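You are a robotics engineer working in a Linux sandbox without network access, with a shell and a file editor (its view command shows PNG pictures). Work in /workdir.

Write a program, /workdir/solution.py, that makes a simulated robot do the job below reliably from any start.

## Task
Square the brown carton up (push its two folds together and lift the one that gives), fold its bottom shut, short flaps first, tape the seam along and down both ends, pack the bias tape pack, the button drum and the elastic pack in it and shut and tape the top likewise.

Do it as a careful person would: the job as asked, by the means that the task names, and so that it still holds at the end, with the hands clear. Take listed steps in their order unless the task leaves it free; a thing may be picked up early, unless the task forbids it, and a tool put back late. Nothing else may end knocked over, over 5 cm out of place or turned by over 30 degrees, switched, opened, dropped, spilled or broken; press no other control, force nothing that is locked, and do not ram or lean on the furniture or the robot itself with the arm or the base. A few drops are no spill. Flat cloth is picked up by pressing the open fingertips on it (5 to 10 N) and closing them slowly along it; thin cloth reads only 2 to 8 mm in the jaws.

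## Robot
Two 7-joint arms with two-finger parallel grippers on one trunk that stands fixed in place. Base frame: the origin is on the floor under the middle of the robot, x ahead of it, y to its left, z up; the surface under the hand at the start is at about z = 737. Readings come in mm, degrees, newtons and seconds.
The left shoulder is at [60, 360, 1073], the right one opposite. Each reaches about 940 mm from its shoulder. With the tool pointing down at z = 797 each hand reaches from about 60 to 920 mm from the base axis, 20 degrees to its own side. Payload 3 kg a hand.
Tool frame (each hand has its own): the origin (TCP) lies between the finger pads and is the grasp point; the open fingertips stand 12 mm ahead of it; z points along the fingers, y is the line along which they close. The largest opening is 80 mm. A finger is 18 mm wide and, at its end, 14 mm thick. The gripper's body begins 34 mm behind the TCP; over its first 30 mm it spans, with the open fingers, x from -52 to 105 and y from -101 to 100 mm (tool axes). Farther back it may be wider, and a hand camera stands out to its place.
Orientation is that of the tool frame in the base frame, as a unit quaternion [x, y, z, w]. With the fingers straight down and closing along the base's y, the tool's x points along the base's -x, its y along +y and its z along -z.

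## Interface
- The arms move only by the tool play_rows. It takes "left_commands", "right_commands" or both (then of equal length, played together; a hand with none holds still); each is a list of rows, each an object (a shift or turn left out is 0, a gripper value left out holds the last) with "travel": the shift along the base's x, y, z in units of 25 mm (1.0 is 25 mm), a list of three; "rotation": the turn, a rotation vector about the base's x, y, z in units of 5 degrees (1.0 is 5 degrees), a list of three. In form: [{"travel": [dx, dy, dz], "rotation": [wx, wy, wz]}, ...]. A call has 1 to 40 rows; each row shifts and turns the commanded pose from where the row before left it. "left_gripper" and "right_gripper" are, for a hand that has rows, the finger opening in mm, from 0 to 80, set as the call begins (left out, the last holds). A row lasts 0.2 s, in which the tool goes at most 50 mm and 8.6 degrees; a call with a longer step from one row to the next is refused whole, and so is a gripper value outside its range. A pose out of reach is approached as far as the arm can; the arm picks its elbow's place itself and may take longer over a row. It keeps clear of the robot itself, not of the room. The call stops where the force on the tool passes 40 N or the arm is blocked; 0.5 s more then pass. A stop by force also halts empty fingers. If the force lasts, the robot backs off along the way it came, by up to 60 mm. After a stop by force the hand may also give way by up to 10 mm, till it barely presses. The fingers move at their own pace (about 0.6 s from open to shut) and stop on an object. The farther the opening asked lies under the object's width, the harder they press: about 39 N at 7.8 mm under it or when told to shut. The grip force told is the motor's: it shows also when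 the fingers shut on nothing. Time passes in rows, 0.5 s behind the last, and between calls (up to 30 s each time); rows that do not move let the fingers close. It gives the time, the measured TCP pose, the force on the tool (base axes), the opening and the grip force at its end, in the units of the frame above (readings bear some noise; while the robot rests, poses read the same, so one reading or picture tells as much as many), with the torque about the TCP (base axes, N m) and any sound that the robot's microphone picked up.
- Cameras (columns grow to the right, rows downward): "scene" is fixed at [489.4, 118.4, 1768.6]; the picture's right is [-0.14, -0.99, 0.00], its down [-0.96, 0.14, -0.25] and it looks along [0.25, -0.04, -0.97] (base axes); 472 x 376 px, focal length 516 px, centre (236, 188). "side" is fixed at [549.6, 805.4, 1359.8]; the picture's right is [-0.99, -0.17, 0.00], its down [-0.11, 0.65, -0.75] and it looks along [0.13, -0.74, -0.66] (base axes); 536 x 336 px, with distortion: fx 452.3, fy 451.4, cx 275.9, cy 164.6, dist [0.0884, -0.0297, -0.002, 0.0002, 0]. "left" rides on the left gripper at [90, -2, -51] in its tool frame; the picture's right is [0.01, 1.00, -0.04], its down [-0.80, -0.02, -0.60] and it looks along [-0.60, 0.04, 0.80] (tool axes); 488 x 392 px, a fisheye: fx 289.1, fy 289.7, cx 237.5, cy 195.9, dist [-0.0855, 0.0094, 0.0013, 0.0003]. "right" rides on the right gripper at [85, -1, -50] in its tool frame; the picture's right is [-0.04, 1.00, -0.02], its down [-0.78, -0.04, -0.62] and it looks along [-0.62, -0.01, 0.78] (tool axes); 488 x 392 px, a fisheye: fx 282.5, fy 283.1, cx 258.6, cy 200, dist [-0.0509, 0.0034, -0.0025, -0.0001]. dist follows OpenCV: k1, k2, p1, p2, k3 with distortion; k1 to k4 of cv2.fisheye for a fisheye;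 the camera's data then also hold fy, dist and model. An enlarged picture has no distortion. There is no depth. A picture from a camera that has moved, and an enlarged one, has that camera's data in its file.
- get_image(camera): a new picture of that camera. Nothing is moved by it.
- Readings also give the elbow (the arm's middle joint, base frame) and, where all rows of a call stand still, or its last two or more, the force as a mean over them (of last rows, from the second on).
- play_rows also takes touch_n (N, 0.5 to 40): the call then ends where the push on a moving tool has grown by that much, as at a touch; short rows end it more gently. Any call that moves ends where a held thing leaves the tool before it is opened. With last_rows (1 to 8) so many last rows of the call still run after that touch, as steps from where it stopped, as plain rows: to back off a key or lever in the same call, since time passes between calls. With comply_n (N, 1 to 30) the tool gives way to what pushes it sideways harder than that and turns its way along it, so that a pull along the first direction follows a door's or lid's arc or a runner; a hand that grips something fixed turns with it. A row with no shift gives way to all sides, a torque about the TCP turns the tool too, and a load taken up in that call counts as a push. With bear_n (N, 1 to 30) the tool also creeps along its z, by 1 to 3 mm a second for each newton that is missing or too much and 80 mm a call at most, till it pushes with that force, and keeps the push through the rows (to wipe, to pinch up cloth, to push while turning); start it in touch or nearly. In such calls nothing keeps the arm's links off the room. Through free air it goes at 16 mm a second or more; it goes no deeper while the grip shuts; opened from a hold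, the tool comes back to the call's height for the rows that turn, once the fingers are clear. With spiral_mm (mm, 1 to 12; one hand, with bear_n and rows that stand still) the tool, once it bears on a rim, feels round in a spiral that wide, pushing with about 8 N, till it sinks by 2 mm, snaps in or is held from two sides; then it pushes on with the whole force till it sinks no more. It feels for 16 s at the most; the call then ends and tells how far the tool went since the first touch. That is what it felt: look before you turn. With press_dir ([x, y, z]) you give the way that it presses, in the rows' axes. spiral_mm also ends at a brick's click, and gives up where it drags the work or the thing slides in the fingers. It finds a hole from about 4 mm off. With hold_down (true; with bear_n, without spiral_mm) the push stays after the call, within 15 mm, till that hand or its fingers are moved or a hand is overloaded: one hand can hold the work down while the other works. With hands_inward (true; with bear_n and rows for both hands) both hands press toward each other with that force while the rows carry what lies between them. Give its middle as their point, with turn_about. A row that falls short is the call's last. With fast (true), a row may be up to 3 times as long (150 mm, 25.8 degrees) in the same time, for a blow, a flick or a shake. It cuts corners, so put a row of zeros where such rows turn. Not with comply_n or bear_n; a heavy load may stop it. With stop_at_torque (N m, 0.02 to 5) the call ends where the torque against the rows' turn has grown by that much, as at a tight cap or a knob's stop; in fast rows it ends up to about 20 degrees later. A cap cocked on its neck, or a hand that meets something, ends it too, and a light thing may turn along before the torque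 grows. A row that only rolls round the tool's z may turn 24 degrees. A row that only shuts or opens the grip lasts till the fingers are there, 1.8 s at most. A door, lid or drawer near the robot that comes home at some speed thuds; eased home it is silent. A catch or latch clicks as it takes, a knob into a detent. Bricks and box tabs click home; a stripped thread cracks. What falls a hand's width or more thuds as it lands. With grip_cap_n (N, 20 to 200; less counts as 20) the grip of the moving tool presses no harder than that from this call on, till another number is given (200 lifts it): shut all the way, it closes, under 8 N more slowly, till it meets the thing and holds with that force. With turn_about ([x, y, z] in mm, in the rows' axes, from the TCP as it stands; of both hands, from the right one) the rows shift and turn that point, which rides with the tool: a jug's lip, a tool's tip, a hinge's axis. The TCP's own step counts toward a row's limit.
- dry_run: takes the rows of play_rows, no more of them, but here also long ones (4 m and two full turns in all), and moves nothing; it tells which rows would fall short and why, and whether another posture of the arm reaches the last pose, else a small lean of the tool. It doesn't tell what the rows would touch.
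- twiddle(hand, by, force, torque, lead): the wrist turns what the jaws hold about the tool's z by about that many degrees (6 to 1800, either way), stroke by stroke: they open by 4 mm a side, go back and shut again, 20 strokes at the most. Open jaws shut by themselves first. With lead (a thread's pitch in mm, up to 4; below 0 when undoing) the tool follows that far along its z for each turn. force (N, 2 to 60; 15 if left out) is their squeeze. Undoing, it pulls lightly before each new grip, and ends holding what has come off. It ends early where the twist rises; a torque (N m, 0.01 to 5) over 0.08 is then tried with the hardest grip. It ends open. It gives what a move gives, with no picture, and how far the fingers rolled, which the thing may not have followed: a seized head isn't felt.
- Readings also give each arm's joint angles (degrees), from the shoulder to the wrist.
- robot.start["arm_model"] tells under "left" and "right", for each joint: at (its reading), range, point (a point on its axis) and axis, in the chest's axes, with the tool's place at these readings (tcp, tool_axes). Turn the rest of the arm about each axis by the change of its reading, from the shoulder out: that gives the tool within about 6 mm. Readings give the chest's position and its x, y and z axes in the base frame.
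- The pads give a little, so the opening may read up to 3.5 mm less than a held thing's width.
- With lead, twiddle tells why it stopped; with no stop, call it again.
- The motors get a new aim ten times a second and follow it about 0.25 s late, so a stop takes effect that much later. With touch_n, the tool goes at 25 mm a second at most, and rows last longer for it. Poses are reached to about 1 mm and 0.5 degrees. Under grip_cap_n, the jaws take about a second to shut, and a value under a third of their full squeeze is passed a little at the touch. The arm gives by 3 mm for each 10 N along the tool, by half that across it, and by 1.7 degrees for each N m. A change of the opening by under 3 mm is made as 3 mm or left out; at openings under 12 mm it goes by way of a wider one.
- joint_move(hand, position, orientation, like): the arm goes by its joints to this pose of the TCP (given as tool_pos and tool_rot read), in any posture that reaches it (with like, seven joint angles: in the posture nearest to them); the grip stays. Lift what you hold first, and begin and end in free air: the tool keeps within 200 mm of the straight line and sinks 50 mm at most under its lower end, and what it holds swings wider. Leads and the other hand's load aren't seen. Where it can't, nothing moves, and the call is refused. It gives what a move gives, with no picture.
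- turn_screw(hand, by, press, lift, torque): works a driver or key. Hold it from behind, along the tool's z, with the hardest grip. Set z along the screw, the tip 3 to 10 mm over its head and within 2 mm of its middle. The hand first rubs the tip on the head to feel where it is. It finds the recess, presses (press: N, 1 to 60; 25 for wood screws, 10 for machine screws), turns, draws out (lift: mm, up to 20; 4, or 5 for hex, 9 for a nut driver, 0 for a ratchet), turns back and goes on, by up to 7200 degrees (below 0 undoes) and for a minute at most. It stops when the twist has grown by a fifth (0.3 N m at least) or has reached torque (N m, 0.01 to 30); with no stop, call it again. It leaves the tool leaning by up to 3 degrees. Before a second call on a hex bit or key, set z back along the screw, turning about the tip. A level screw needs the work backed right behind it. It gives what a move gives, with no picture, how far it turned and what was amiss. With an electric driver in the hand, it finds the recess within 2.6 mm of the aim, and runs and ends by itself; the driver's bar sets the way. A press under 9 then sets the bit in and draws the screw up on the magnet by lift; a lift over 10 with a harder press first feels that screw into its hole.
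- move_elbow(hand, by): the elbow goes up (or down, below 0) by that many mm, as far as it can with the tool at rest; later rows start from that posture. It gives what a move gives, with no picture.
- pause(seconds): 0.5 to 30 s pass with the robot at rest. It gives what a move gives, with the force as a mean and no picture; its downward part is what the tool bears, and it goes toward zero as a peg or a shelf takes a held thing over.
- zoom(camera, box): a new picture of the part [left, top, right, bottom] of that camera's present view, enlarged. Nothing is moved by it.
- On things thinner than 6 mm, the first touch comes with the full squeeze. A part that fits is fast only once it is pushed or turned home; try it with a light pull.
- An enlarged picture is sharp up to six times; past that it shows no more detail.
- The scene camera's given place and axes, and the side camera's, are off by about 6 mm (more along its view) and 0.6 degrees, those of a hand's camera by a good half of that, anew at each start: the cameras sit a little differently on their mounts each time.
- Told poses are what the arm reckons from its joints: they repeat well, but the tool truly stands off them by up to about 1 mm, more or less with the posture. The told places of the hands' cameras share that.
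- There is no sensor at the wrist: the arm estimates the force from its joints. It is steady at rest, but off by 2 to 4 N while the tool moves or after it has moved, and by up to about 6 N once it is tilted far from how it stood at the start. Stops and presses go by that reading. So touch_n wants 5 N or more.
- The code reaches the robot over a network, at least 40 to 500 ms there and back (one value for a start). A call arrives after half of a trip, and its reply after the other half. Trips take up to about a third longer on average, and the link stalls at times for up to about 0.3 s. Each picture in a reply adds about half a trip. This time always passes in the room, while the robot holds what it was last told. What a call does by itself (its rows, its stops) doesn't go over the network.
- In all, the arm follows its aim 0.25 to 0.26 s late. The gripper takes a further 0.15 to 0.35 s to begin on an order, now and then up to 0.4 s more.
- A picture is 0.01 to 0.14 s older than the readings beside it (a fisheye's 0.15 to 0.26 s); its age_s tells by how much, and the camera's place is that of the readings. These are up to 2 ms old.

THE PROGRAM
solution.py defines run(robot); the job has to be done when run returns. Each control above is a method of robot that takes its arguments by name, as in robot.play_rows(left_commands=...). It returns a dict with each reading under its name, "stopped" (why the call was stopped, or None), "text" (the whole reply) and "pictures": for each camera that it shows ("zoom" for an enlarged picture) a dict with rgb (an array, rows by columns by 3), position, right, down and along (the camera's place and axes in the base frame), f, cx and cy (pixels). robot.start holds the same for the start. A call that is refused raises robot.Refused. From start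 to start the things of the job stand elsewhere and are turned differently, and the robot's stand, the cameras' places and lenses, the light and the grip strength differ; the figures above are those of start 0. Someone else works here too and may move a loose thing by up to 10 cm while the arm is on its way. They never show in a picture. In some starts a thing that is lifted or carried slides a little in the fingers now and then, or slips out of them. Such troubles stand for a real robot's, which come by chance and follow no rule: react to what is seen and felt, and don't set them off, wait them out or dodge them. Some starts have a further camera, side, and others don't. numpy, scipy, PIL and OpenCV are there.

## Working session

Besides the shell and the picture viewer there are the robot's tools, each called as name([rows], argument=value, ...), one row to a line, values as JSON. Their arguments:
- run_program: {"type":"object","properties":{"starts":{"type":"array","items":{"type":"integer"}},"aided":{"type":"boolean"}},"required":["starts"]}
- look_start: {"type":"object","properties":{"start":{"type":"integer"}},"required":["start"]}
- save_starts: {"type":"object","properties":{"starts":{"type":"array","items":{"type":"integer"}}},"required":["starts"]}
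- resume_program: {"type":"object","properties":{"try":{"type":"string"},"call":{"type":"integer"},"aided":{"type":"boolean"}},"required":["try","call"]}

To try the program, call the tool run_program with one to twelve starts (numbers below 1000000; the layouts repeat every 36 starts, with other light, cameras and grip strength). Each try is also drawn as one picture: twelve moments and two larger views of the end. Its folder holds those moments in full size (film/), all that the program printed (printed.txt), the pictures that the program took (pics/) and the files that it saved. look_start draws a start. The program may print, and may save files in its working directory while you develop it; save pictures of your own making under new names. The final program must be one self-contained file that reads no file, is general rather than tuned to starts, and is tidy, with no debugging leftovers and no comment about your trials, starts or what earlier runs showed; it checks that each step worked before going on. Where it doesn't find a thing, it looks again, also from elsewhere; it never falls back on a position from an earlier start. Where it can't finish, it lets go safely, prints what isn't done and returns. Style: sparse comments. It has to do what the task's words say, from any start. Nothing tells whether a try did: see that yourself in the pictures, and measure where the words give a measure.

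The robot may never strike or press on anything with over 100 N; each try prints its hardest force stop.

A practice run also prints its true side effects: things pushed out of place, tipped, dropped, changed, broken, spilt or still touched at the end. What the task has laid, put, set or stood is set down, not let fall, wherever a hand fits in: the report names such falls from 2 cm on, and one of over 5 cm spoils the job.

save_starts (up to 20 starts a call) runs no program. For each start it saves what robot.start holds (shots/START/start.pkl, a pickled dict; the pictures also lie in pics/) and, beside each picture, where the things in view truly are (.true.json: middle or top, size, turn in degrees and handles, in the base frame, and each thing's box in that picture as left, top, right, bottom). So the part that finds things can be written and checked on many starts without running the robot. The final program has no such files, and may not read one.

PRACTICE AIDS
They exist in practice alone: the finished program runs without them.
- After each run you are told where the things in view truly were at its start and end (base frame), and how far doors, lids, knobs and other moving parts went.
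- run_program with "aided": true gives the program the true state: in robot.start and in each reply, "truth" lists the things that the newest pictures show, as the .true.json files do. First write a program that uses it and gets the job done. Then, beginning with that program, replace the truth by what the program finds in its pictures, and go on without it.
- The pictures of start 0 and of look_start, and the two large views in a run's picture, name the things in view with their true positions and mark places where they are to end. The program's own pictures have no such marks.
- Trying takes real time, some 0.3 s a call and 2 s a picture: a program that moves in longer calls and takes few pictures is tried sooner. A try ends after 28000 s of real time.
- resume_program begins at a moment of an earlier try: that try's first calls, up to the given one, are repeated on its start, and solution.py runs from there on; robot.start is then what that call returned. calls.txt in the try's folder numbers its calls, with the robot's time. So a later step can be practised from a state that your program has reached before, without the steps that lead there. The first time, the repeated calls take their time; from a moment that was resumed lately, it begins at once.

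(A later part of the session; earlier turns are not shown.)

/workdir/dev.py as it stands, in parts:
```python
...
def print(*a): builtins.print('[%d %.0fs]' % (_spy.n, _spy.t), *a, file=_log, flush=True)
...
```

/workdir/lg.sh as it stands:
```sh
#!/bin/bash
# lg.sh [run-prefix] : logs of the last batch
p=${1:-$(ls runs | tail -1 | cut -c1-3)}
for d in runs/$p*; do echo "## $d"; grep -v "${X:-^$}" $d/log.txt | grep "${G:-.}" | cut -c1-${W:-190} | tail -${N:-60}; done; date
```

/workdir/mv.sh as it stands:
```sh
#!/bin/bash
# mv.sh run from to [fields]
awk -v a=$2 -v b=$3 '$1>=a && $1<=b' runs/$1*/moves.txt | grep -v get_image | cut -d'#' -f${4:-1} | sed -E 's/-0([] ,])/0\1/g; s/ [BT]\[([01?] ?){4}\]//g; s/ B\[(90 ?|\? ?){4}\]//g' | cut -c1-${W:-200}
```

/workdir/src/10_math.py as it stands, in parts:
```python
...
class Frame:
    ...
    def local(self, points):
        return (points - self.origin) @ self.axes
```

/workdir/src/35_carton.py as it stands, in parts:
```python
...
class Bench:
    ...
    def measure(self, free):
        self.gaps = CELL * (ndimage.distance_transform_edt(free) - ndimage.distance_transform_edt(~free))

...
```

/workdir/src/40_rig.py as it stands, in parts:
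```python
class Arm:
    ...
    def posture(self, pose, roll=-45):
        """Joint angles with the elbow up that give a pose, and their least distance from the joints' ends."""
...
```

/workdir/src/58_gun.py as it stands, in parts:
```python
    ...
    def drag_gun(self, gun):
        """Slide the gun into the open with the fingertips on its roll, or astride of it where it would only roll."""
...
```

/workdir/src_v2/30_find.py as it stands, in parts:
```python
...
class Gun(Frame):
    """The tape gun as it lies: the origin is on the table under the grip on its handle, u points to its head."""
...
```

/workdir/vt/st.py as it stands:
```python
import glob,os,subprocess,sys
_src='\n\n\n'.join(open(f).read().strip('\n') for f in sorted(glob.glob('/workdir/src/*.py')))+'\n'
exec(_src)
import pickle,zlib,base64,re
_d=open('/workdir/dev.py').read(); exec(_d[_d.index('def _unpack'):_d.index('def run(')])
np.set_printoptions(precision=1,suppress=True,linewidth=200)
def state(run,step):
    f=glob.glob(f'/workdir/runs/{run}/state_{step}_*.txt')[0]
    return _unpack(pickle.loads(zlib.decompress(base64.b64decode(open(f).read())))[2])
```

```bash
cd /workdir && cat src/40_rig.py src/90_run.py
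```

```text
class Arm:
    """The kinematics of one arm."""

    def __init__(self, model, chest):
        self.at, self.axes, self.points = vec(*model['at']), unit(model['axis']), np.array(model['point']) + chest
        self.tcp, self.turn = vec(*model['tcp']) + chest, np.array(model['tool_axes']).T
        self.low, self.high = np.array(model['range']).T
        self.shoulder = self.points[0]

    def forward(self, joints):
        turn, shift, axes, points = np.eye(3), np.zeros(3), [], []
        for axis, point, angle in zip(self.axes, self.points, joints - self.at):
            axes.append(turn @ axis)
            points.append(turn @ point + shift)
            turn = turn @ rot(axis, angle)
            shift = points[-1] - turn @ point
        return turn @ self.tcp + shift, turn @ self.turn, np.array(axes), np.array(points)

    def posture(self, pose, roll=-45):
        """Joint angles with the elbow up that give a pose, and their least distance from the joints' ends."""
        joints = vec(10, 20, 0, 110, 0, 60, roll)
        for _ in range(60):
            pos, turn, axes, points = self.forward(joints)
            error = np.r_[(pose[0] - pos) / 300, np.radians(rotvec(pose[1] @ turn.T))]
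            jacobian = np.vstack([np.cross(axes, pos - points).T / 300, axes.T])
            inverse = jacobian.T @ np.linalg.inv(jacobian @ jacobian.T + 1e-4 * np.eye(6))
            upright = -0.5 * np.radians(joints[2]) * np.eye(7)[2]
            step = np.degrees(inverse @ (error - jacobian @ upright) + upright)
            joints = joints + step * min(1, 15 / (abs(step).max() + 1e-9))
            joints[:6] = np.clip(joints, self.low, self.high)[:6]
            if abs(step).max() < 0.1:
                break
        middle = (self.low[6] + self.high[6]) / 2
        joints[6] = middle + wrap(joints[6] - middle)
        margin = min(*(joints - self.low), *(self.high - joints), joints[3] - 30)
        return joints, margin if norm(error) < 0.01 else -300 * norm(error)


class Rig:
    """Both arms and the cameras. A pose is a pair of a position and an orientation matrix."""

    def __init__(self, robot):
        self.robot, self.now, self.heard, self.settled = robot, robot.start, '', True
        self.arms = {h: Arm(robot.start['arm_model'][h], vec(*robot.start['chest position'])) for h in HANDS}
        self.aims = {h: self.pose(h) for h in HANDS}
        self.tones, self.shifts = {}, {}

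    def pose(self, hand):
        return vec(*self.now[hand + '_tool_pos']), Rotation.from_quat(self.now[hand + '_tool_rot']).as_matrix()

    def force(self, hand):
        return vec(*self.now[hand + '_wrist_force'])

    def width(self, hand):
        return self.now[hand + '_grip_width']

    def reachable(self, hand, pose):
        """A pose in free air, moved as far as it would stretch or cramp the arm."""
        arm = self.arms[hand]
        out = (pose[0] - arm.shoulder) * (1, 1, 0)
        ease = unit(out) * np.sign(450 - norm(out))
        return next((p for p in (shifted(pose, ease * d) for d in range(0, 300, 10)) if 38 < arm.posture(p)[0][3] < 167), pose)

    def go(self, left=(), right=(), step=45, turn=8, still=0, opening=None, **options):
        """Lead the hands through their poses in step; tells whether a touch that was asked for ended it."""
        paths = {h: path for h, path in zip(HANDS, (left, right)) if path}
        rows = {h: [] for h in paths}
        for i in range(max(map(len, paths.values()))):
            goals = {h: path[min(i, len(path) - 1)] for h, path in paths.items()}
            moves = {h: (p - self.aims[h][0], rotvec(r @ self.aims[h][1].T)) for h, (p, r) in goals.items()}
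            n = int(max(max(norm(a) / step, norm(b) / turn) for a, b in moves.values())) + 1
            for h, (a, b) in moves.items():
                rows[h] += [{'travel': (a / n / 25).tolist(), 'rotation': (b / n / 5).tolist()}] * n
            self.aims.update(goals)
        rows = {h: r + [{'travel': [0, 0, 0]}] * still for h, r in rows.items()}
        grips = {} if opening is None else {h + '_gripper': float(w) for h, w in zip(paths, np.clip(opening, (0, 0), 80))}
        for i in range(0, max(map(len, rows.values())), 40):
            self.now = self.robot.play_rows(**{h + '_commands': r[i:i + 40] for h, r in rows.items()}, **grips, **options)
            self.heard += ' '.join(line for line in self.now['text'].split('\n') if 'heard' in line)
            self.settled, grips = still > 1, {}
            if self.now['stopped']:
                return self.after_stop({h: [self.aims[h]] for h in HANDS if h not in paths}, 'touch_n' in options)
            if 'out of reach' in self.now['text']:
                short = max(norm(self.pose(h)[0] - self.aims[h][0]) for h in paths)
                self.aims.update({h: self.pose(h) for h in paths})
                if short > 10:
                    raise Unreached('a pose is out of reach')
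                break
        return False

    def after_stop(self, idle, feeling):
        """A stop slackens both arms; a hand that only held something down takes up its pressure again."""
        why, slipped = self.now['stopped'], 'left the tool' in self.now['text']
        self.aims = {h: self.pose(h) for h in HANDS}
        if any(norm(path[0][0] - self.aims[h][0]) > 2 for h, path in idle.items()):
            self.go(**idle, step=3)
        if slipped or not feeling:
            raise (Slipped if slipped else Failed)(why)
        return True

    def move(self, hand, *poses, **options):
        return self.go(**{hand: poses}, **options)

    def both(self, *pairs, **options):
        return self.go(*zip(*pairs), **options)

    def nudge(self, hand, shift, **options):
        return self.move(hand, shifted(self.aims[hand], shift), **options)

    def grip(self, hand, opening, **options):
        self.move(hand, self.aims[hand], opening=opening, still=5, **options)
        return self.width(hand)

    def swing(self, hand, pose):
        """Go through free air by the joints, which also unwinds the wrist and raises the elbow."""
        arm = self.arms[hand]
        joints, _ = arm.posture(pose)
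        for _ in range(3):
            try:
                self.now = self.robot.joint_move(hand=hand, position=pose[0].tolist(), like=joints.tolist(),
                                                 orientation=Rotation.from_matrix(pose[1]).as_quat().tolist())
            except self.robot.Refused:
                continue
            self.aims[hand], self.settled = self.pose(hand), False
            return self.after_stop({}, False) if self.now['stopped'] else None
        way = np.linspace(self.now[hand + '_joint angles'], joints, 9)[1:-1]
        places = np.linspace(self.aims[hand][0], pose[0], 9)[1:-1]
        return self.move(hand, *((place, arm.forward(q)[1]) for place, q in zip(places, way)), pose)

    def fly(self, left=(), right=(), **options):
        """Go through free air, by the joints if the straight way runs into their ends."""
        try:
            self.go(left, right, **options)
        except Unreached:
            for hand, path in zip(HANDS, (left, right)):
                if path:
                    self.swing(hand, path[-1])

    def raise_elbow(self, hand):
        if abs(self.now[hand + '_joint angles'][2]) > 22:
            self.now, self.settled = self.robot.move_elbow(hand=hand, by=150), False

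    def look(self, camera):
        if not self.settled:
            self.now, self.settled = self.robot.pause(seconds=0.5), True
        view = View(self.robot.get_image(camera=camera)['pictures'][camera], self.tones.get(camera))
        self.tones[camera] = view.tone
        if camera in self.shifts:
            view.eye += self.pose(camera)[1] @ self.shifts[camera] if camera in HANDS else self.shifts[camera]
        return view


def shifted(pose, shift):
    return pose[0] + shift, pose[1]


def touching(point, normal, turn, opening=0, side=None):
    """The pose in which the fingertips, or only the one toward side, meet a plane at this point."""
    spans = (-opening / 2 - 13.5, opening / 2 + 13.5) if side is None else np.sign(turn[:, 1] @ side) * (opening / 2 + vec(0, 13.5))
    tips = block((-9, 9), spans, [12]) @ turn.T
    gaps = tips @ normal - (tips @ normal).min()
    lead = np.average(tips - np.outer(gaps, normal), 0, np.exp(-gaps))
    return point - lead, turn
def run(robot):
    job = Job(robot)
    steps = job.steps()
    for i, (_, step) in enumerate(steps):
        try:
            step()
        except (Failed, robot.Refused) as trouble:
            print(f'Stopped: {trouble}. Not done: ' + '; '.join(name for name, _ in steps[i:]))
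            job.let_go()
            return
    print('The carton is packed and taped.')
```

```bash
cd /workdir && cat src/50_job.py src/60_tape.py
```

```text
TIP = 12.4
RIM_UPSIDE_DOWN, RIM_UPRIGHT = 173, 99.5
BODY = np.vstack([block((-22, 22), np.linspace(-103, 103, 7), (-34, -112)), block((-57, 65, 110), (-40, 0, 40), (-46, -100)),
                  disc(0, 0, 52, (-150, -210), 8)])
PACK_LEAN = 8
PLACES = {'bias tape pack': (-27, 8), 'button drum': (39, 14), 'elastic pack': (-24, 38)}


class Job:
    """The carton's frame has u along its seam, to the right or away, and its origin level with the upper flaps' creases."""

    def __init__(self, robot):
        self.rig = Rig(robot)
        self.table, self.flat, self.opened, self.box, self.skew = 737.0, None, 0, None, 0
        self.gun, self.gun_home, self.hold, self.laid, self.rolled = None, None, None, set(), set()
        self.taken_at, self.goods, self.tumbled, self.blocked = None, {}, set(), []
        self.bench, self.lay_at, self.fold_at, self.tape_at, self.turn_at = None, None, None, None, None

    def steps(self):
        return [
            ('find the carton and the tape gun', self.survey),
            ('slide the carton into reach', self.slide),
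            ('square the carton up', self.square),
            ('stand it upside down', self.stand_up),
            ('fold the short bottom flaps', lambda: self.fold_short_flaps(0)),
            ('fold the long bottom flaps', lambda: self.fold_long_flaps(False)),
            ('tape the bottom', self.tape),
            ('turn the carton over', self.turn_over),
            ('open it wide', self.open_wide),
            *((f'pack the {name}', lambda name=name: self.pack(name)) for name in GOODS),
            ('fold the short top flaps', lambda: self.fold_short_flaps(-66)),
            ('fold the long top flaps', lambda: self.fold_long_flaps(True)),
            ('tape the top', self.tape),
        ]

    def insist(self, what, work, recover):
        """Repeat a piece of work until it is done; a slip counts for less than a fault."""
        faults = 0
        while faults < 16:
            try:
                if faults:
                    recover()
                return work()
            except Failed as trouble:
                print(f'{what} stopped:', trouble)
                faults += 1 if isinstance(trouble, Slipped) else 3
        raise Failed(f'{what.lower()} fails again and again')

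    def lift_hands(self, height=300, hands=HANDS):
        rig = self.rig
        rig.fly(**{h: [rig.reachable(h, self.raised(rig.aims[h], height))] for h in hands}, step=25)

    def within_reach(self, hand, point, reach=750):
        out = (point - self.rig.arms[hand].shoulder) * (1, 1, 0)
        return point - unit(out) * max(norm(out) - reach, 0)

    def travel(self, pair):
        """Bring both hands to these poses, by the joints where they have far to turn."""
        rig = self.rig
        if all(norm(rotvec(pose[1] @ rig.aims[h][1].T)) < 95 and abs(rig.now[h + '_joint angles'][2]) < 35 for h, pose in zip(HANDS, pair)):
            rig.fly(pair[:1], pair[1:])
        else:
            for hand, pose in zip(HANDS, pair):
                rig.swing(hand, pose)

    def veer(self, hand, pose, **options):
        """Take a hand, pointing down, to a pose the way round that its wrist allows."""
        (a, start), (b, end), middle = self.rig.aims[hand], pose, {'left': -50, 'right': 70}[hand]
        first, last = (middle + wrap(np.degrees(np.arctan2(-r[1, 0], -r[0, 0])) - middle) for r in (start, end))
        halfway = [((a + b) / 2, rot(Z, (last - first) / 2) @ start)] if abs(last - first) > 120 else []
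        self.rig.fly(**{hand: [self.rig.reachable(hand, p) for p in (*halfway, pose)]}, **options)

    def in_carton(self, points):
        return np.maximum((124, 92) - abs(self.box.local(points))[..., :2], 0).min(-1)

    def intrusion(self, pose):
        """How far a hand that is low over the table would reach into the standing carton."""
        return self.in_carton(pose[0] + BODY @ pose[1].T).max()

    def watch(self, middle, half, height, yaw=0):
        """Look at a place from its left and from its right."""
        at = Frame(*middle[:2], yaw, self.table)
        self.travel([(self.within_reach(h, at(0, s * half, height)), down(yaw - s * 90)) for h, s in zip(HANDS, (1, -1))])
        return [self.rig.look(h) for h in HANDS]

    def overview(self, n=0):
        x, left, right, yaw = ((430, 520, -320, 25), (480, 630, -220, 40), (500, 410, -330, 10))[n]
        self.rig.swing('right', (vec(x + 40, right, 1120), down(yaw)))
        self.rig.swing('left', (vec(x, left, 1120), down(-yaw)))
        return [self.rig.look(camera) for camera in ('left', 'right', 'scene')]

    def survey(self):
        rig = self.rig
        shots = {h: [(View(rig.now['pictures'][h]), *rig.pose(h), rig.width(h))] for h in HANDS}
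        for hand, view in zip(HANDS, self.overview()):
            rig.shifts[hand] = camera_shift(shots[hand] + [(view, *rig.pose(hand), rig.width(hand))])
        self.map_bench()

    def map_bench(self):
        for n in range(3):
            views = self.overview(n)
            self.flat = find_flat(views, self.table)
            self.gun = find_gun(views[0], self.table) or find_gun(views[2], self.table)
            if self.flat and self.gun:
                break
        else:
            raise Failed('the tape gun is not in sight' if self.flat else 'the carton is not in sight')
        close = fit_flat(self.watch(self.flat.origin, 170, 190), self.flat, True, (30, 20, 10, 5))
        by_scene = close and fit_flat(views[2:], self.flat.at(close.origin[2]))
        if by_scene and norm(close.origin - by_scene.origin) < 45:
            self.flat, self.table = close, close.origin[2]
            views[2].eye += close.origin - by_scene.origin
            self.rig.shifts['scene'] = views[2].eye - views[2].pic['position']
        self.bench = bench = Bench(views, self.flat, self.gun)
        self.tape_at = bench.spot(np.vstack([patch(-260, 130, -100, 100), patch(130, 240, 20, 120), patch(-20, 60, 100, 220)]),
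                                  Frame(550, min(self.gun.origin[1] - 250, 100), 15, self.table),
                                  block(range(540, 561, 10), range(20, 161, 10), [15]), 130)
        lane = self.tape_at.origin[1]
        lanes = lane + np.arange(-60, 41, 10)
        self.turn_at = bench.spot(np.vstack([patch(-130, 130, -100, 160), patch(-70, 70, -200, 200)]), Frame(530, lane, 10, self.table),
                                  block(range(500, 561, 10), lanes, [10]), 130)
        self.fold_at = bench.spot(np.vstack([patch(-135, 135, -90, 135), patch(-235, 235, 20, 70), patch(-255, -125, 145, 195)]),
                                  Frame(470, lane, -90, self.table), block(range(400, 521, 10), lanes, [-90]), 100)
        uncramped = [s for s in block(range(380, 541, 15), range(-60, 181, 15), (-96, -90, -84)) if s[0] - 200 * cos(s[2]) > 390]
        self.lay_at = bench.spot(np.vstack([patch(-215, 215, -130, 130), patch(-345, 345, -30, 30), patch(-280, -215, -105, 105)]),
                                 Frame(490, 60, -90, self.table), uncramped, 100)

    def see_flat(self):
        for _ in range(4):
            if self.opened < 10:
                found = fit_flat(self.watch(self.flat.origin, 170, 170), self.flat)
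            else:
                found, self.opened = fit_tube(self.watch(self.flat(-60, 0, 0), 230, 280), self.flat)
            if found is None:
                self.map_bench()
                continue
            moved, self.flat = norm(found.origin - self.flat.origin), found
            if moved < 30:
                return
        raise Failed('the flat carton is not in sight')

    def feel(self, hand, depth):
        """Lower a hand until its fingertips touch; gives the height of what they touch."""
        if not self.rig.nudge(hand, -depth * Z, step=2, touch_n=7):
            raise Failed('the fingers met nothing')
        return self.rig.pose(hand)[0][2] - TIP

    def slide(self, within=20):
        for _ in range(7):
            self.see_flat()
            if self.opened > 40 or norm((self.flat.origin - self.lay_at.origin)[:2]) + abs(wrap(self.flat.yaw - self.lay_at.yaw)) * 2 < within:
                return
            route = self.bench.route(self.flat, self.lay_at)
            whole = abs(route[-1].yaw - self.flat.yaw)
            share = whole / np.ceil(whole / 62 + 1e-6)
            self.drag([self.flat] + [f for f in route if abs(f.yaw - self.flat.yaw) < share + 1])
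        raise Failed('the carton does not slide')

    def drag(self, frames):
        """Slide the flat carton through these frames under a fingertip of each hand."""
        rig = self.rig
        spots = block(range(-160, 161, 20), range(-105, 106, 35), [0])
        tracks = np.array([f.place(spots) for f in frames])
        strain = [np.maximum(abs(np.linalg.norm((tracks - rig.arms[h].shoulder)[..., :2], axis=2) - 525).max(0) - 230, 0)
                  + np.maximum(25 - self.bench.inset(tracks).min(0), 0) for h in HANDS]
        apart = (tracks[:, :, None, 1] - tracks[:, None, :, 1]).min(0)
        cost = (20 * (strain[0][:, None] + strain[1] + np.maximum(225 - apart, 0))
                + np.linalg.norm(spots[:, None] + spots, axis=2) + np.linalg.norm(spots[:, None] - spots, axis=2) / 2)
        pair = spots[list(np.unravel_index(cost.argmin(), cost.shape))]
        middle = (frames[0].yaw + frames[-1].yaw) / 2

        def poses(frame, heights):
            return [(vec(*frame.place(p)[:2], z), down(frame.yaw - middle - s * 90)) for p, z, s in zip(pair, heights, (1, -1))]

        rig.both(poses(frames[0], [self.table + 110] * 2), poses(frames[0], [self.table + 38] * 2), opening=0, step=25, still=1)
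        tops = vec(*(self.feel(h, 36) for h in HANDS))
        self.table = tops.mean() - 10.5
        rig.both(poses(frames[0], tops + TIP - 3.5), step=2)
        self.flat = frames[-1].at(self.table)
        try:
            rig.both(*(poses(f, tops + TIP - 3.5) for f in frames[1:]), step=18, turn=5)
        except Failed as trouble:
            print('Sliding stopped:', trouble)
        self.lift_hands(110)

    def square(self):
        for _ in range(4):
            try:
                self.open_tube()
            except Failed as trouble:
                print('Squaring stopped:', trouble)
                self.rig.nudge('right', self.flat.u * 70 + Z * 10, step=10)
            self.lift_hands(260)
            self.opened = 75
            self.slide(within=35)
            if self.opened > 60:
                return
        raise Failed('the carton does not stay open')

    def open_tube(self):
        """Push the folds together, lift the one that gives, then bend the creases past square so that they stay."""
        rig, flat = self.rig, self.flat

        def stop(u, w, lean=0, v=0):
            return self.flat(-u, v, w), rot(flat.v, -lean) @ down(flat.yaw)

        def lever(u, w):
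            return self.flat(u, 0, w), down(flat.yaw + 180)

        def arc(angle, out=0):
            return lever(44 + 150 * cos(angle) + out, 10 + 150 * sin(angle))

        def hook(angle, press=-1, out=0):
            lean = np.interp(angle, (84, 104), (12, 2))
            tip = self.flat(150 * cos(angle) - 49 + out, 0, 8 + 150 * sin(angle) - press)
            return touching(tip, Z, aim(-flat.u * sin(lean) - Z * cos(lean), -flat.v), 80, -flat.u)

        shut = self.opened < 12
        rig.both(*((stop(207, w), lever(207, w if shut else 170)) for w in (170, 30)), opening=40, step=25, still=1)
        level = self.feel('left', 28)
        if abs(level - self.table) > 5.5:
            raise Failed('a finger came down on the carton')
        self.table, self.flat = level, flat.at(level)
        if shut:
            rig.both((stop(207, 13.5), lever(207, 14)), step=5)
            rig.both((stop(197, 13.5), lever(197, 14)), (stop(186, 13.5), lever(186, 17.5)), step=3)
            if (rig.force('right') - rig.force('left')) @ flat.u < 18:
                raise Failed('the folds are not between the fingers')
            rig.move('right', *(lever(184 - w * w / 300, 17.5 + w) for w in (4, 12, 20, 30, 40)), step=3)
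            rig.move('left', stop(193, 13.5))
            rig.move('right', *map(arc, (20, 30, 45)), step=8)
            if (rig.force('right') - rig.force('left')) @ flat.u > 44:
                rig.move('right', arc(30), arc(20), lever(192, 20), step=8)
                raise Failed('the fold does not give')
            rig.move('left', stop(194, 15.5, 3), stop(200, 17, 25), turn=2.5)
            rig.move('right', *map(arc, (60, 75, 60, 45, 35, 25)), arc(25, 30), lever(215, 125), step=10)
        else:
            rig.move('left', stop(215, 30, 25), stop(215, 17, 25), stop(200, 17, 25), step=8)
        low = 19 if shut else self.opened - 5
        rig.move('right', hook(low, -50, 16), opening=80)
        rig.move('right', hook(low, 0, 16), *map(hook, np.linspace(low, 55, 4)), step=8)
        rig.move('left', stop(199, 21, 30))
        rig.move('right', hook(70, 1), hook(84, 10), step=8)
        rig.move('left', stop(214, 31, 30), stop(219, 90, 30, 50), stop(370, 230, 10, 110), step=25)
        rig.move('right', hook(94, 10), *(hook(angle, 8) for angle in (104, 118, 133, 118, 104, 86)), hook(74, -8), hook(68, -50), step=9)

    def see_box(self, guess, lane):
        """Find the standing carton near a guess."""
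        for half, height, spread in ((235, 300, 24), (300, 380, 120)):
            found, skew = fit_box(self.watch(guess.origin, half, height, lane), guess, self.table, spread)
            if found:
                self.box, self.skew = found, skew
                return
        raise Failed('the carton is not where it was set')

    def stand_up(self):
        rig, flat = self.rig, self.flat
        middle, goal = flat(-75 + 116 * cos(self.opened) / sin(self.opened), 0, 120), self.fold_at.at(self.table)

        def clamp(point, gap, roll, u):
            return [(point + s * u * (124 + gap), aim(-s * u, rot(-u, roll - 12) @ Z)) for s in (-1, 1)]

        self.travel(clamp(middle + Z * 160, 70, 0, flat.u))
        rig.both(clamp(middle + Z * 70, 30, 0, flat.u), clamp(middle, 20, 0, flat.u), opening=40, step=25)
        self.squeeze(clamp(middle, -3, 0, flat.u))
        rig.both(clamp(middle + Z * 90, -3, 0, flat.u), *(clamp(goal(0, 44, w), -3, 90, goal.u) for w in (210, 140)), step=15)
        rig.both(clamp(goal(0, 44, 126), -3, 90, goal.u), step=3)
        rig.both(clamp(goal(0, 44, 127), 25, 90, goal.u), step=8)
        rig.both(clamp(goal(0, 44, 200), 30, 70, goal.u), clamp(goal(0, 44, 320), 100, 0, goal.u))
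        self.see_box(goal.at(self.table + RIM_UPSIDE_DOWN), 0)

    def squeeze(self, pair):
        self.rig.both(pair, step=4)
        if (self.rig.force('left') - self.rig.force('right')) @ unit(pair[0][0] - pair[1][0]) < 10:
            raise Failed('the carton is not between the hands')
    def roller(self, u, w, steep, v=0):
        """The left hand's pose that puts the gun's roller at this place, with the gun pointing down so steeply."""
        ahead = -self.box.u * cos(steep) - Z * sin(steep)
        gun = np.column_stack([ahead, np.cross(self.box.v, ahead), self.box.v])
        return self.box(u, v, w) + gun @ (self.hold[0] - GUN_ROLLER), gun @ self.hold[1]

    def roll(self, *places, stretch=None, **options):
        """Lead the roller through these places; tells whether tape has been heard to unwind on this stretch."""
        self.rig.heard = ''
        self.rig.move('left', *(self.roller(*p) for p in places), **options)
        if not 15 < self.rig.width('left') < 33:
            raise Slipped('the tape gun has left its place in the fingers')
        if stretch and 'rip' in self.rig.heard:
            self.laid.add(stretch)
        return stretch in self.laid

    def beside_seam(self, height):
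        return touching(self.box(30, -56, 6 + height), Z, aim(self.box.v * sin(35) - Z * cos(35), -self.box.v))

    def hold_carton(self):
        self.rig.move('right', self.beside_seam(14))
        self.rig.move('right', self.beside_seam(-6), step=3)

    def pried(self):
        return np.clip(self.rig.width('left') - GUN_WIDTH, 0, 6)

    def tape_wall(self, side, heights, depths, steep, step):
        """Roll along an end wall bit by bit; press deeper where the tape is not heard to take, unless that pries the jaws open."""
        for w in heights:
            for i, depth in enumerate(depths):
                run_up = [(side * 140, w, steep)] * 2 if i and side < 0 else []
                place = side * depth, w + 7 * self.pried() * (side > 0), steep
                taken = self.roll(*run_up, place, stretch=(side, w), step=step, still=2)
                if taken or side > 0 and w != heights[-1] and self.pried() > 3.2:
                    depths = depths[i:]
                    break
        needed = 1 if side in self.rolled else 2
        self.rolled.add(side)
        if sum((side, w) in self.laid for w in heights) < needed:
            raise Failed('the tape does not take on an end of the carton')

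    def tape_near_end(self):
        self.roll((-160, 45, 88), (-150, -14, 92), (-142, -39, 92), step=20)
        self.tape_wall(-1, (-39, -22, -3), (113, 106, 99), 92, 43)
        self.roll((-124, 4, 92), (-122, 28, 92), step=6)

    def feel_seam(self):
        """Set the roller down just past the near edge, farther on if it misses that; gives the height at which it bears."""
        rig = self.rig
        for _ in range(3):
            self.roll((-106, 32, 94), step=20, still=2)
            free = rig.force('left')[2]
            for w in range(16, 3, -3):
                self.roll((-106, w, 94), step=4, still=2)
                if rig.force('left')[2] > free + 7:
                    return w + rig.pose('left')[0][2] - rig.aims['left'][0][2]
            self.roll((-110, 32, 94), step=10)
            self.box = self.box.ahead(8)
        raise Failed('the roller does not find the seam')

    def tape_seam(self):
        rig, roll = self.rig, self.roll
        self.hold = self.hold[0] - X * (self.feel_seam() - 16.5), self.hold[1]
        if not roll((-50, 12, 94), stretch='start', step=6) or rig.width('left') > 28:
            roll((-120, 32, 94), step=10)
            raise Failed('the tape does not take on the seam')
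        rig.nudge('right', Z * 25, step=15)
        self.hold_carton()
        stretches = {'first half': (5, 12, 94), 'second half': (55, 12, 93), 'end': (105, 12, 90)}
        if not all([roll(place, stretch=name, step=8, turn=5) for name, place in stretches.items()]):
            raise Failed('the tape does not run along the seam')

    def tape_far_end(self):
        """Push the carton nearer with the roller, so that the gun has room to lie low, and roll down the far end."""
        rig, roll = self.rig, self.roll
        rig.raise_elbow('left')
        roll((110, 17, 80), (112, 19, 54), (133, 19, 51), (138, -4, 51), (138, -20, 51), step=8, turn=5)
        rig.move('right', self.beside_seam(18), step=10)
        way = min(self.box.origin[0] - 385, self.bench.inset(self.box.origin) - 65) / self.box.u[0]
        for _ in range(3):
            self.box = self.box.ahead(-max(way, 0) / 3)
            rig.both((self.roller(125, -20, 37), self.beside_seam(18)), step=6, turn=5)
        self.hold_carton()
        roll((138, -10, 37), (138, -2, 24), step=10, turn=5, still=1)
        low = np.clip(24 - (rig.arms['left'].high[6] - rig.now['left_joint angles'][6]), 12, 24)
        roll((136, 0, low), turn=5)
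        self.tape_wall(1, (-2, -20, -39), range(119, 103, -3), low, 7)

    def tear_off(self):
        rig = self.rig
        rig.nudge('left', -Z * 4, step=5)
        rig.nudge('left', self.box.u * 20, step=5)
        self.roll((175, -50, 45), (240, -44, 85), step=12, turn=6)
        self.roll((250, -44, 90, 225), step=25)

    def release_carton(self):
        rig = self.rig
        rig.nudge('right', Z * 30, step=15)
        rig.raise_elbow('right')
        rig.move('right', (self.box.at(self.table)(70, -200, 300), rig.aims['right'][1]))

    def check_carton(self):
        """See where the carton stands; the right hand stays on it until tape holds the seam."""
        rig = self.rig
        if 'end' in self.laid:
            self.release_carton()
            self.see_box(self.box, self.box.yaw)
        else:
            rig.swing('left', rig.reachable('left', (self.box.at(self.table)(0, 215, 240), down(self.box.yaw - 90))))
            self.box = fit_box([rig.look('left')], self.box, self.table, 48, self.skew)[0] or self.box

    def run_gun(self, stages):
        """Fetch the gun, straighten it against the carton's side, work off the stages and lay it down again."""
        rig, roll = self.rig, self.roll
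        self.check_carton()
        self.fetch_gun()
        if norm(self.gun.origin - self.gun_home.origin) > 60:
            self.lift_hands(self.box.origin[2] - self.table + 60, ['left'])
            rig.raise_elbow('left')
            self.veer('left', self.raised(self.over_gun_home(0), rig.aims['left'][0][2] - self.table), step=25, turn=6)
        if stages and 'end' in self.laid:
            self.shove(self.tape_at)
            self.hold_carton()
        if stages:
            roll((110, -44, 90, 225), step=25, turn=6)
            self.check_hold()
            roll((40, -44, 90, 150), (40, -44, 90, 109), step=12)
            roll((40, -44, 90, 125), (-40, 45, 90, 125), step=20)
            while stages:
                self.check_hold()
                stages[0]()
                del stages[0]
            self.tear_off()
            self.check_hold()
        self.return_gun()

    def tape(self):
        rig, stages = self.rig, [self.tape_near_end, self.tape_seam, self.tape_far_end]
        self.laid, self.rolled = set(), set()
        rig.move('left', self.raised(shifted(rig.aims['left'], self.box.v * 120), 280))
        self.insist('Taping', lambda: self.run_gun(stages), self.give_up_gun)
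        self.release_carton()
```

```bash
cd /workdir && cat build.py dv.sh sl.sh dl.sh; ls exp vt; cat exp/drop.py
```

```text
#!/usr/bin/env python3
"""build.py final | build.py dev [last] [run_dir step] [extra.py]"""
import sys,glob,py_compile,os,time
src='\n\n\n'.join(open(f).read().strip('\n') for f in sorted(glob.glob('/workdir/src/*.py')))+'\n'
src=src.replace('\n\n\n    def ','\n\n    def ')
a=sys.argv[1:]
if a[0]=='dev':
    ex=[x for x in a if x.endswith('.py')]; a=[x for x in a if x not in ex]
    last=int(a[1]) if len(a)>1 else 99; res=''
    if len(a)>2:
        f=glob.glob(f'/workdir/runs/{a[2]}*/state_{a[3]}_*.txt')[0]; res=open(f).read(); print('resume',f)
    src+=f"\nLAST={last}\nSPLIT={os.environ.get('SPLIT','').split()!r}\nLETGO={os.environ.get('LETGO',0)}\nRESUME={res!r}\nTRACE={os.environ.get('TRACE','fit_flat fit_tube fit_box find_gun fit_goods fit_gun_in_hand see_tape').split()!r}\n"+open('/workdir/dev.py').read()+''.join(open(x).read() for x in ex)
open('/workdir/solution.py','w').write(src); py_compile.compile('/workdir/solution.py',doraise=True); print(time.ctime())
TRACE=none ./build.py dev 99 exp/fglog.py exp/ends.py exp/boxerr.py $@
X='done [0-9] \|done 1[0-4]\|BOX [12]\|END\|>> .*held thing\|: row 1$\|REFUSED\|stopped: the held thing\|ACT grip_gun' W=${W:-230} ./lg.sh $1 | sed -E 's/; the comm.*//; s/stopped in row/row/; s/## runs.//; s/out of reach, approached as far as the arm can/OOR/; s/ \(1 is at the shoulder\)//; s/^\[([0-9]+) [0-9]+s\]/\1/; s/ W[0-9?]+ B.* t[0-9]+//; s/ < <lambda>.*//; s/the force on the tool passed its limit at/F/; s/Packing the //' | cut -c1-130
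for f in runs/$1*/log.txt; do echo $f; grep -v "done \|see \|heard\|REFUSED" $f | sed -E 's/^\[([0-9]+) [0-9]+s\]/\1/; s/RECOVERED.*/OK/; s/ACT //; s/_gun//; s/out of reach, approached as far as the arm can/OOR/' | cut -c1-130 | tr '\n' ';' | sed 's/OK;/OK\n/g'; echo; done
exp:
boxerr.py
drop.py
e1.py
e10.py
e11.py
e12.py
e13.py
e14.py
e15.py
e16.py
e17.py
e18.py
e19.py
e2.py
e20.py
e21.py
e22.py
e23.py
e24.py
e25.py
e3.py
e4.py
e5.py
e6.py
e7.py
e8.py
e9.py
ends.py
fglog.py
flip.py
g1.py
g2.py
g3.py
g4.py
gst.py
inject.py
inside.py
mu.py
s1.py
t0.py
t1.py
t2.py
t3.py
t4.py
t5.py
t6.py
t7.py
tg.py

vt:
bench.py
carry.py
col.py
col2.py
cs.py
cs2.py
data.py
dg.py
f66.py
ff.py
fg.py
flat.py
g2.py
gq.py
gun.py
ins.py
items.py
l2.py
lay.py
oc.py
pads.npy
pads.py
pads2.py
plan.py
sh2.py
sh3.py
shifts.py
show.py
slips.py
st.py
sz.py
wall.py
wall2.py
wall3.py

def extra(job):
    rig = job.rig; rnd = np.random.default_rng(int(job.table * 1000))
    rig.move('left', job.raised(shifted(rig.aims['left'], job.box.v * 120), 280))
    job.fetch_gun()
    for k in range(4):
        job.lift_hands(240, ['left']); job.veer('left', job.over_gun_home(200)); rig.move('left', job.over_gun_home(100))
        path = [job.over_gun_home(100)] + [job.roller(*p) for p in ((110, -44, 90, 225), (40, -44, 90, 150), (40, -44, 90, 120), (-40, 45, 90, 125), (-160, 45, 88))]
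        s = rnd.uniform(1.3, 3); i = int(s); f = s - i
        a, b = path[i], path[i + 1]
        end = a[0] + (b[0] - a[0]) * f, Rotation.from_rotvec(np.radians(rotvec(b[1] @ a[1].T) * f)).as_matrix() @ a[1]
        try:
            rig.move('left', *path[1:i + 1], end, step=25, turn=6); job.check_hold(); rig.grip('left', 27); print('DROP at %.2f' % s)
        except Failed as e: print('SLIP', e)
        for attempt in range(2):
            try:
                job.give_up_gun(); job.check_carton(); job.fetch_gun(); break
            except Failed as e: print('STOPPED', e, [f.name for f in traceback.extract_tb(e.__traceback__)][1:])
        else: return
        print('RECOVERED', _spy.truth()[-25:])
```

```bash
cd /workdir && bash dl.sh 099 | cut -c1-900; ls runs | tail -5; cat vt/dg.py; cat lf.sh
```

```text
runs/099_start98/log.txt
132 DROP at 2.38;142 drag [-36. 133.] 17 roll;154 drag [-41. 275.] 18 roll;166 hoist [ 59. 284.] 18 roll;174 >> lay left hand OOR: row 1;190 grip [ 68. 234.] -39 plate;196 OK
203 DROP at 2.30;213 drag [-37. 133.] 15 roll;225 drag [-43. 274.] 16 roll;237 hoist [ 59. 279.] 17 roll;245 >> lay left hand OOR: row 1;261 grip [ 65. 230.] -42 plate;267 OK
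274 DROP at 2.37;284 drag [-20. 139.] 19 roll;287 >> drag left hand OOR: row 1 (row 1: joint 6 at its end (1 is at the shoulder); short by 13.0 mm and 0.0 degrees);287 STOPPED a pose is out of reach ['fetch', 'free_gun', 'g', 'drag_gun', 'move', '_split', 'go'];296 drag [-20. 138.] 19 roll;299 >> drag left hand OOR: row 1 (row 1: joint 6 at its end (1 is at the shoulder); short by 14.0 mm and 0.0 degrees);299 STOPPED a pose is out of reach ['fetch', 'free_gun', 'g', 'drag_gun', 'move', '_split', 'go'];299 END real 1021 s;
096_start99
097_start91
098_start91
098_start98
099_start98
from st import *
import time
j=state('098_start98',6); j.bench.measure(j.bench.free.astype(bool))
class Stop(Exception): pass
def hover(pose,o): raise Stop(pose,o)
j.hover=hover
for u,v,yaw,rest in ((-14,133,29,'roll'),(-42,130,26,'roll'),(-54,138,16,'roll'),(-47,106,12,'roll'),(-33,268,16,'roll'),(13,125,14,'plate'),(100,120,14,'roller'),(60,150,190,'hub'),(60,200,100,'roll')):
    g=Gun(*j.box(u,v,0)[:2],yaw,j.table,rest); t=time.time()
    try: j.drag_gun(g)
    except Stop as e: (p,r),o=e.args; print(u,v,yaw,rest,j.box.local(p),'z',r[:,2]@j.box.axes,'x',r[:,0]@j.box.axes,o,'%.1fs'%(time.time()-t))
    except Failed as e: print(u,v,yaw,rest,e,'%.1fs'%(time.time()-t))
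f () 
{ 
    W=400 ./mv.sh $1 $2 $3 $4 | sed -E 's/ R [-0-9,]+ F[-0-9,]+ w[0-9]+//; s/W8[0-9] //; s/ T\[[^]]*\]//; s/ t90//; s/ [-0-9]+,[-0-9]+,[-0-9]+,[-0-9]+,[-0-9]+,[-0-9]+,[-0-9]+ #/ #/' | cut -c1-190
}
f "$@"
```

```bash
cd /workdir && W=400 ./mv.sh 099_start98 283 300 1,2 | cut -c1-220; cat mv.sh
```

```text
285 veer L 579,250,1119 F-3,2,0 w0 R 599,118,934 F-1,-2,26 w80 W88 box 558,104,866 y14 t90  # 78,-36,-60,153,28,-14,-80 24,49,17,67,15,77,-118 
286 hover L 578,250,995 F0,0,-1 w0 R 599,119,933 F2,0,25 w80 W88 box 558,104,866 y14 t90  # 104,-44,-95,156,6,-33,-75 24,49,17,67,15,77,-118 
287 drag_gun L 577,251,990 F0,1,0 w0 R 599,119,933 F2,-1,25 w80 W88 box 558,104,866 y14 t90 left hand out of reach, approached as far as the arm can: row 1 (row 1: joint 6 at its end (1 is at the shoulder); short by 13.0
288 give_up_gun L 577,251,990 F-1,0,0 w62 R 599,119,933 F2,-1,25 w80 W88 box 558,104,866 y14 t90  # 104,-44,-96,156,6,-33,-76 24,49,17,67,15,77,-118 
289 lift_hands L 577,250,1119 F-2,1,1 w62 R 599,119,933 F2,-1,25 w80 W88 box 558,104,866 y14 t90  # 74,-35,-61,154,12,-13,-65 24,49,17,67,15,77,-118 
290 check_carton L 494,307,979 F1,-1,0 w62 R 599,119,933 F1,-1,25 w80 W88 box 558,104,866 y14 t90  # 7,-11,0,146,0,45,-68 24,49,17,67,15,77,-118 
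293 lift_hands L 494,308,1119 F2,0,-1 w62 R 599,119,933 F2,-1,24 w80 W88 box 558,104,866 y14 t90  # 7,-21,0,134,0,67,-68 24,49,17,67,15,77,-118 
294 look_for_gun L 450,350,1120 F-1,-1,1 w62 R 599,119,933 F2,0,23 w80 W88 box 558,104,866 y14 t90  # 2,-18,0,128,0,88,1 24,49,17,67,15,77,-118 
297 veer L 578,250,1119 F-1,2,-1 w0 R 599,118,933 F0,0,25 w80 W88 box 558,104,866 y14 t90  # 77,-36,-60,153,28,-14,-79 24,49,17,67,15,77,-118 
298 hover L 578,250,994 F-1,1,0 w0 R 599,119,933 F2,0,24 w80 W88 box 558,104,866 y14 t90  # 104,-43,-96,156,4,-33,-73 24,49,17,67,15,77,-118 
299 drag_gun L 577,250,991 F-1,2,1 w0 R 599,119,933 F2,-1,24 w80 W88 box 558,104,866 y14 t90 left hand out of reach, approached as far as the arm can: row 1 (row 1: joint 6 at its end (1 is at the shoulder); short by 14.
#!/bin/bash
# mv.sh run from to [fields]
awk -v a=$2 -v b=$3 '$1>=a && $1<=b' runs/$1*/moves.txt | grep -v get_image | cut -d'#' -f${4:-1} | sed -E 's/-0([] ,])/0\1/g; s/ [BT]\[([01?] ?){4}\]//g; s/ B\[(90 ?|\? ?){4}\]//g' | cut -c1-${W:-200}
```

```bash
cd /workdir && cat > /tmp/e.py <<'E'
from st import *
import time
j=state('098_start98',6); j.bench.measure(j.bench.free.astype(bool))
class Stop(Exception): pass
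def hover(pose,o): raise Stop(pose,o)
j.hover=hover
for u,v,yaw,rest in ((-20,139,19,'roll'),(-14,133,29,'roll'),(-42,130,26,'roll'),(-54,138,16,'roll'),(-47,106,12,'roll'),(-33,268,16,'roll'),(13,125,14,'plate'),(100,120,14,'roller'),(60,150,190,'hub'),(60,200,100,'roll')):
    g=Gun(*j.box(u,v,0)[:2],yaw,j.table,rest); t=time.time()
    try: j.drag_gun(g)
    except Stop as e:
        (p,r),o=e.args; print(u,v,yaw,rest,j.box.local(p),'z',r[:,2],o,'%.1fs'%(time.time()-t),[ (lambda a:(int(a[0][3]),int(a[0][5]),int(a[1])))(j.rig.arms['left'].posture((p+Z*h,r))) for h in (0,100,130,200,270)])
    except Failed as e: print(u,v,yaw,rest,e,'%.1fs'%(time.time()-t))
E
PYTHONPATH=$PYTHONPATH:vt python3 /tmp/e.py; grep -n "def raised" -A3 src/*; cat src/10_math.py | sed -n 1,110p
```

```text
-20 139 19 roll [ 65.2 139.4 -47.7] z [ 0.7 -0.5 -0.5] 0 0.1s [(141, 39, 19), (142, 29, 28), (142, 25, 31), (142, 19, 31), (141, 15, 32)]
-14 133 29 roll [ 73.5 147.2 -47.3] z [ 0.7 -0.4 -0.5] 0 0.0s [(139, 35, 19), (141, 24, 30), (141, 22, 32), (141, 16, 32), (141, 14, 32)]
-42 130 26 roll [ 42.  139.5 -47.4] z [ 0.7 -0.5 -0.5] 0 0.0s [(144, 37, 15), (145, 25, 25), (145, 22, 28), (144, 15, 29), (145, 11, 28)]
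-54 138 16 roll [ 34.2 127.8 -46.5] z [ 0.5 -0.4 -0.7] 0 0.0s [(138, 19, 32), (143, 13, 30), (145, 12, 28), (148, 14, 25), (146, 21, 27)]
-47 106 12 roll [ 54.4 101.4 -46.8] z [ 0.4 -0.7 -0.6] 0 0.5s [(136, 40, 36), (139, 38, 34), (140, 37, 33), (139, 38, 34), (137, 41, 36)]
-33 268 16 roll [ 51.6 269.  -78.8] z [ 0.3  0.1 -0.9] 80 0.0s [(150, -6, 23), (154, 11, 19), (153, 16, 20), (150, 28, 23), (144, 40, 29)]
13 125 14 plate [  90.2  131.4 -103.6] z [ 0.1 -0.3 -0.9] 0 0.0s [(127, 24, 46), (130, 33, 43), (130, 36, 43), (127, 45, 46), (123, 54, 50)]
100 120 14 roller [168.6 105.7 -47.3] z [ 0.  0. -1.] 0 0.0s [(107, 41, 66), (105, 52, 68), (104, 56, 69), (98, 65, 68), (91, 75, 61)]
60 150 190 hub [ -16.9  168.9 -100.5] z [ 0.  0. -1.] 0 0.0s [(147, 17, 26), (148, 33, 25), (147, 38, 26), (143, 50, 30), (137, 61, 36)]
60 200 100 roll [ 52.3 288.4 -48.8] z [-0.1  0.3 -0.9] 0 0.9s [(139, 38, 34), (138, 51, 35), (136, 55, 37), (132, 64, 41), (124, 74, 49)]
src/55_fold.py:9:    def raised(self, pose, height=300):
src/55_fold.py-10-        return vec(*pose[0][:2], max(pose[0][2], self.table + height)), pose[1]
src/55_fold.py-11-
src/55_fold.py-12-    def pinch(self, hand):
"""Erect a flat carton, tape its bottom, pack three things in it and tape its top."""
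import itertools

import cv2
import numpy as np
from scipy import ndimage, optimize
from scipy.spatial.transform import Rotation

HANDS = ('left', 'right')
X, Y, Z = np.eye(3)


class Failed(Exception):
    """A step did not work."""


class Slipped(Failed):
    """What a hand held has left it."""


class Unreached(Failed):
    """An arm could not follow its rows."""


def vec(*a):
    return np.array(a, float)


def norm(v):
    return float(np.linalg.norm(v))


def unit(v):
    v = np.asarray(v, float)
    return v / (np.linalg.norm(v, axis=-1, keepdims=True) + 1e-12)


def cos(deg):
    return np.cos(np.radians(deg))


def sin(deg):
    return np.sin(np.radians(deg))


def wrap(deg, period=360):
    return (deg + period / 2) % period - period / 2


def rot(axis, deg):
    x, y, z = unit(axis)
    k = np.array([[0, -z, y], [z, 0, -x], [-y, x, 0]])
    return np.eye(3) + sin(deg) * k + (1 - cos(deg)) * k @ k


def rotvec(m):
    return np.degrees(Rotation.from_matrix(m).as_rotvec())


def aim(z, x):
    """Tool orientation with the fingers along z and the camera's side toward x."""
    z = unit(z)
    x = unit(x - z * (x @ z))
    return np.column_stack([x, np.cross(z, x), z])


def down(yaw):
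    return rot(Z, yaw) @ aim(-Z, -X)


def ramp(a, lo, hi):
    return np.clip((a - lo) / (hi - lo), 0, 1)


def block(xs, ys, zs):
    return np.array(list(itertools.product(xs, ys, zs)), float)


def patch(u0, u1, v0, v1):
    return block(np.linspace(u0, u1, int((u1 - u0) / 25) + 2), np.linspace(v0, v1, int((v1 - v0) / 25) + 2), [0])


def disc(x, y, radius, zs, n=20):
    return np.array([(x + radius * cos(a), y + radius * sin(a), z) for a in np.arange(n) * 360 / n for z in zs])


class Frame:
    """A place and a turn about the vertical; u and v are its level axes."""

    def __init__(self, x, y, yaw, z):
        self.origin, self.yaw, self.axes = vec(x, y, z), float(yaw), rot(Z, yaw)
        self.u, self.v = self.axes[:, 0], self.axes[:, 1]
        self.state = vec(x, y, yaw, z)

    def __call__(self, u, v, w):
        return self.place(vec(u, v, w))

    def at(self, z):
        return Frame(*self.state[:3], z)

    def ahead(self, way):
        return Frame(*self(way, 0, 0)[:2], *self.state[2:])

    def place(self, points):
        return points @ self.axes.T + self.origin

    def local(self, points):
        return (points - self.origin) @ self.axes
```

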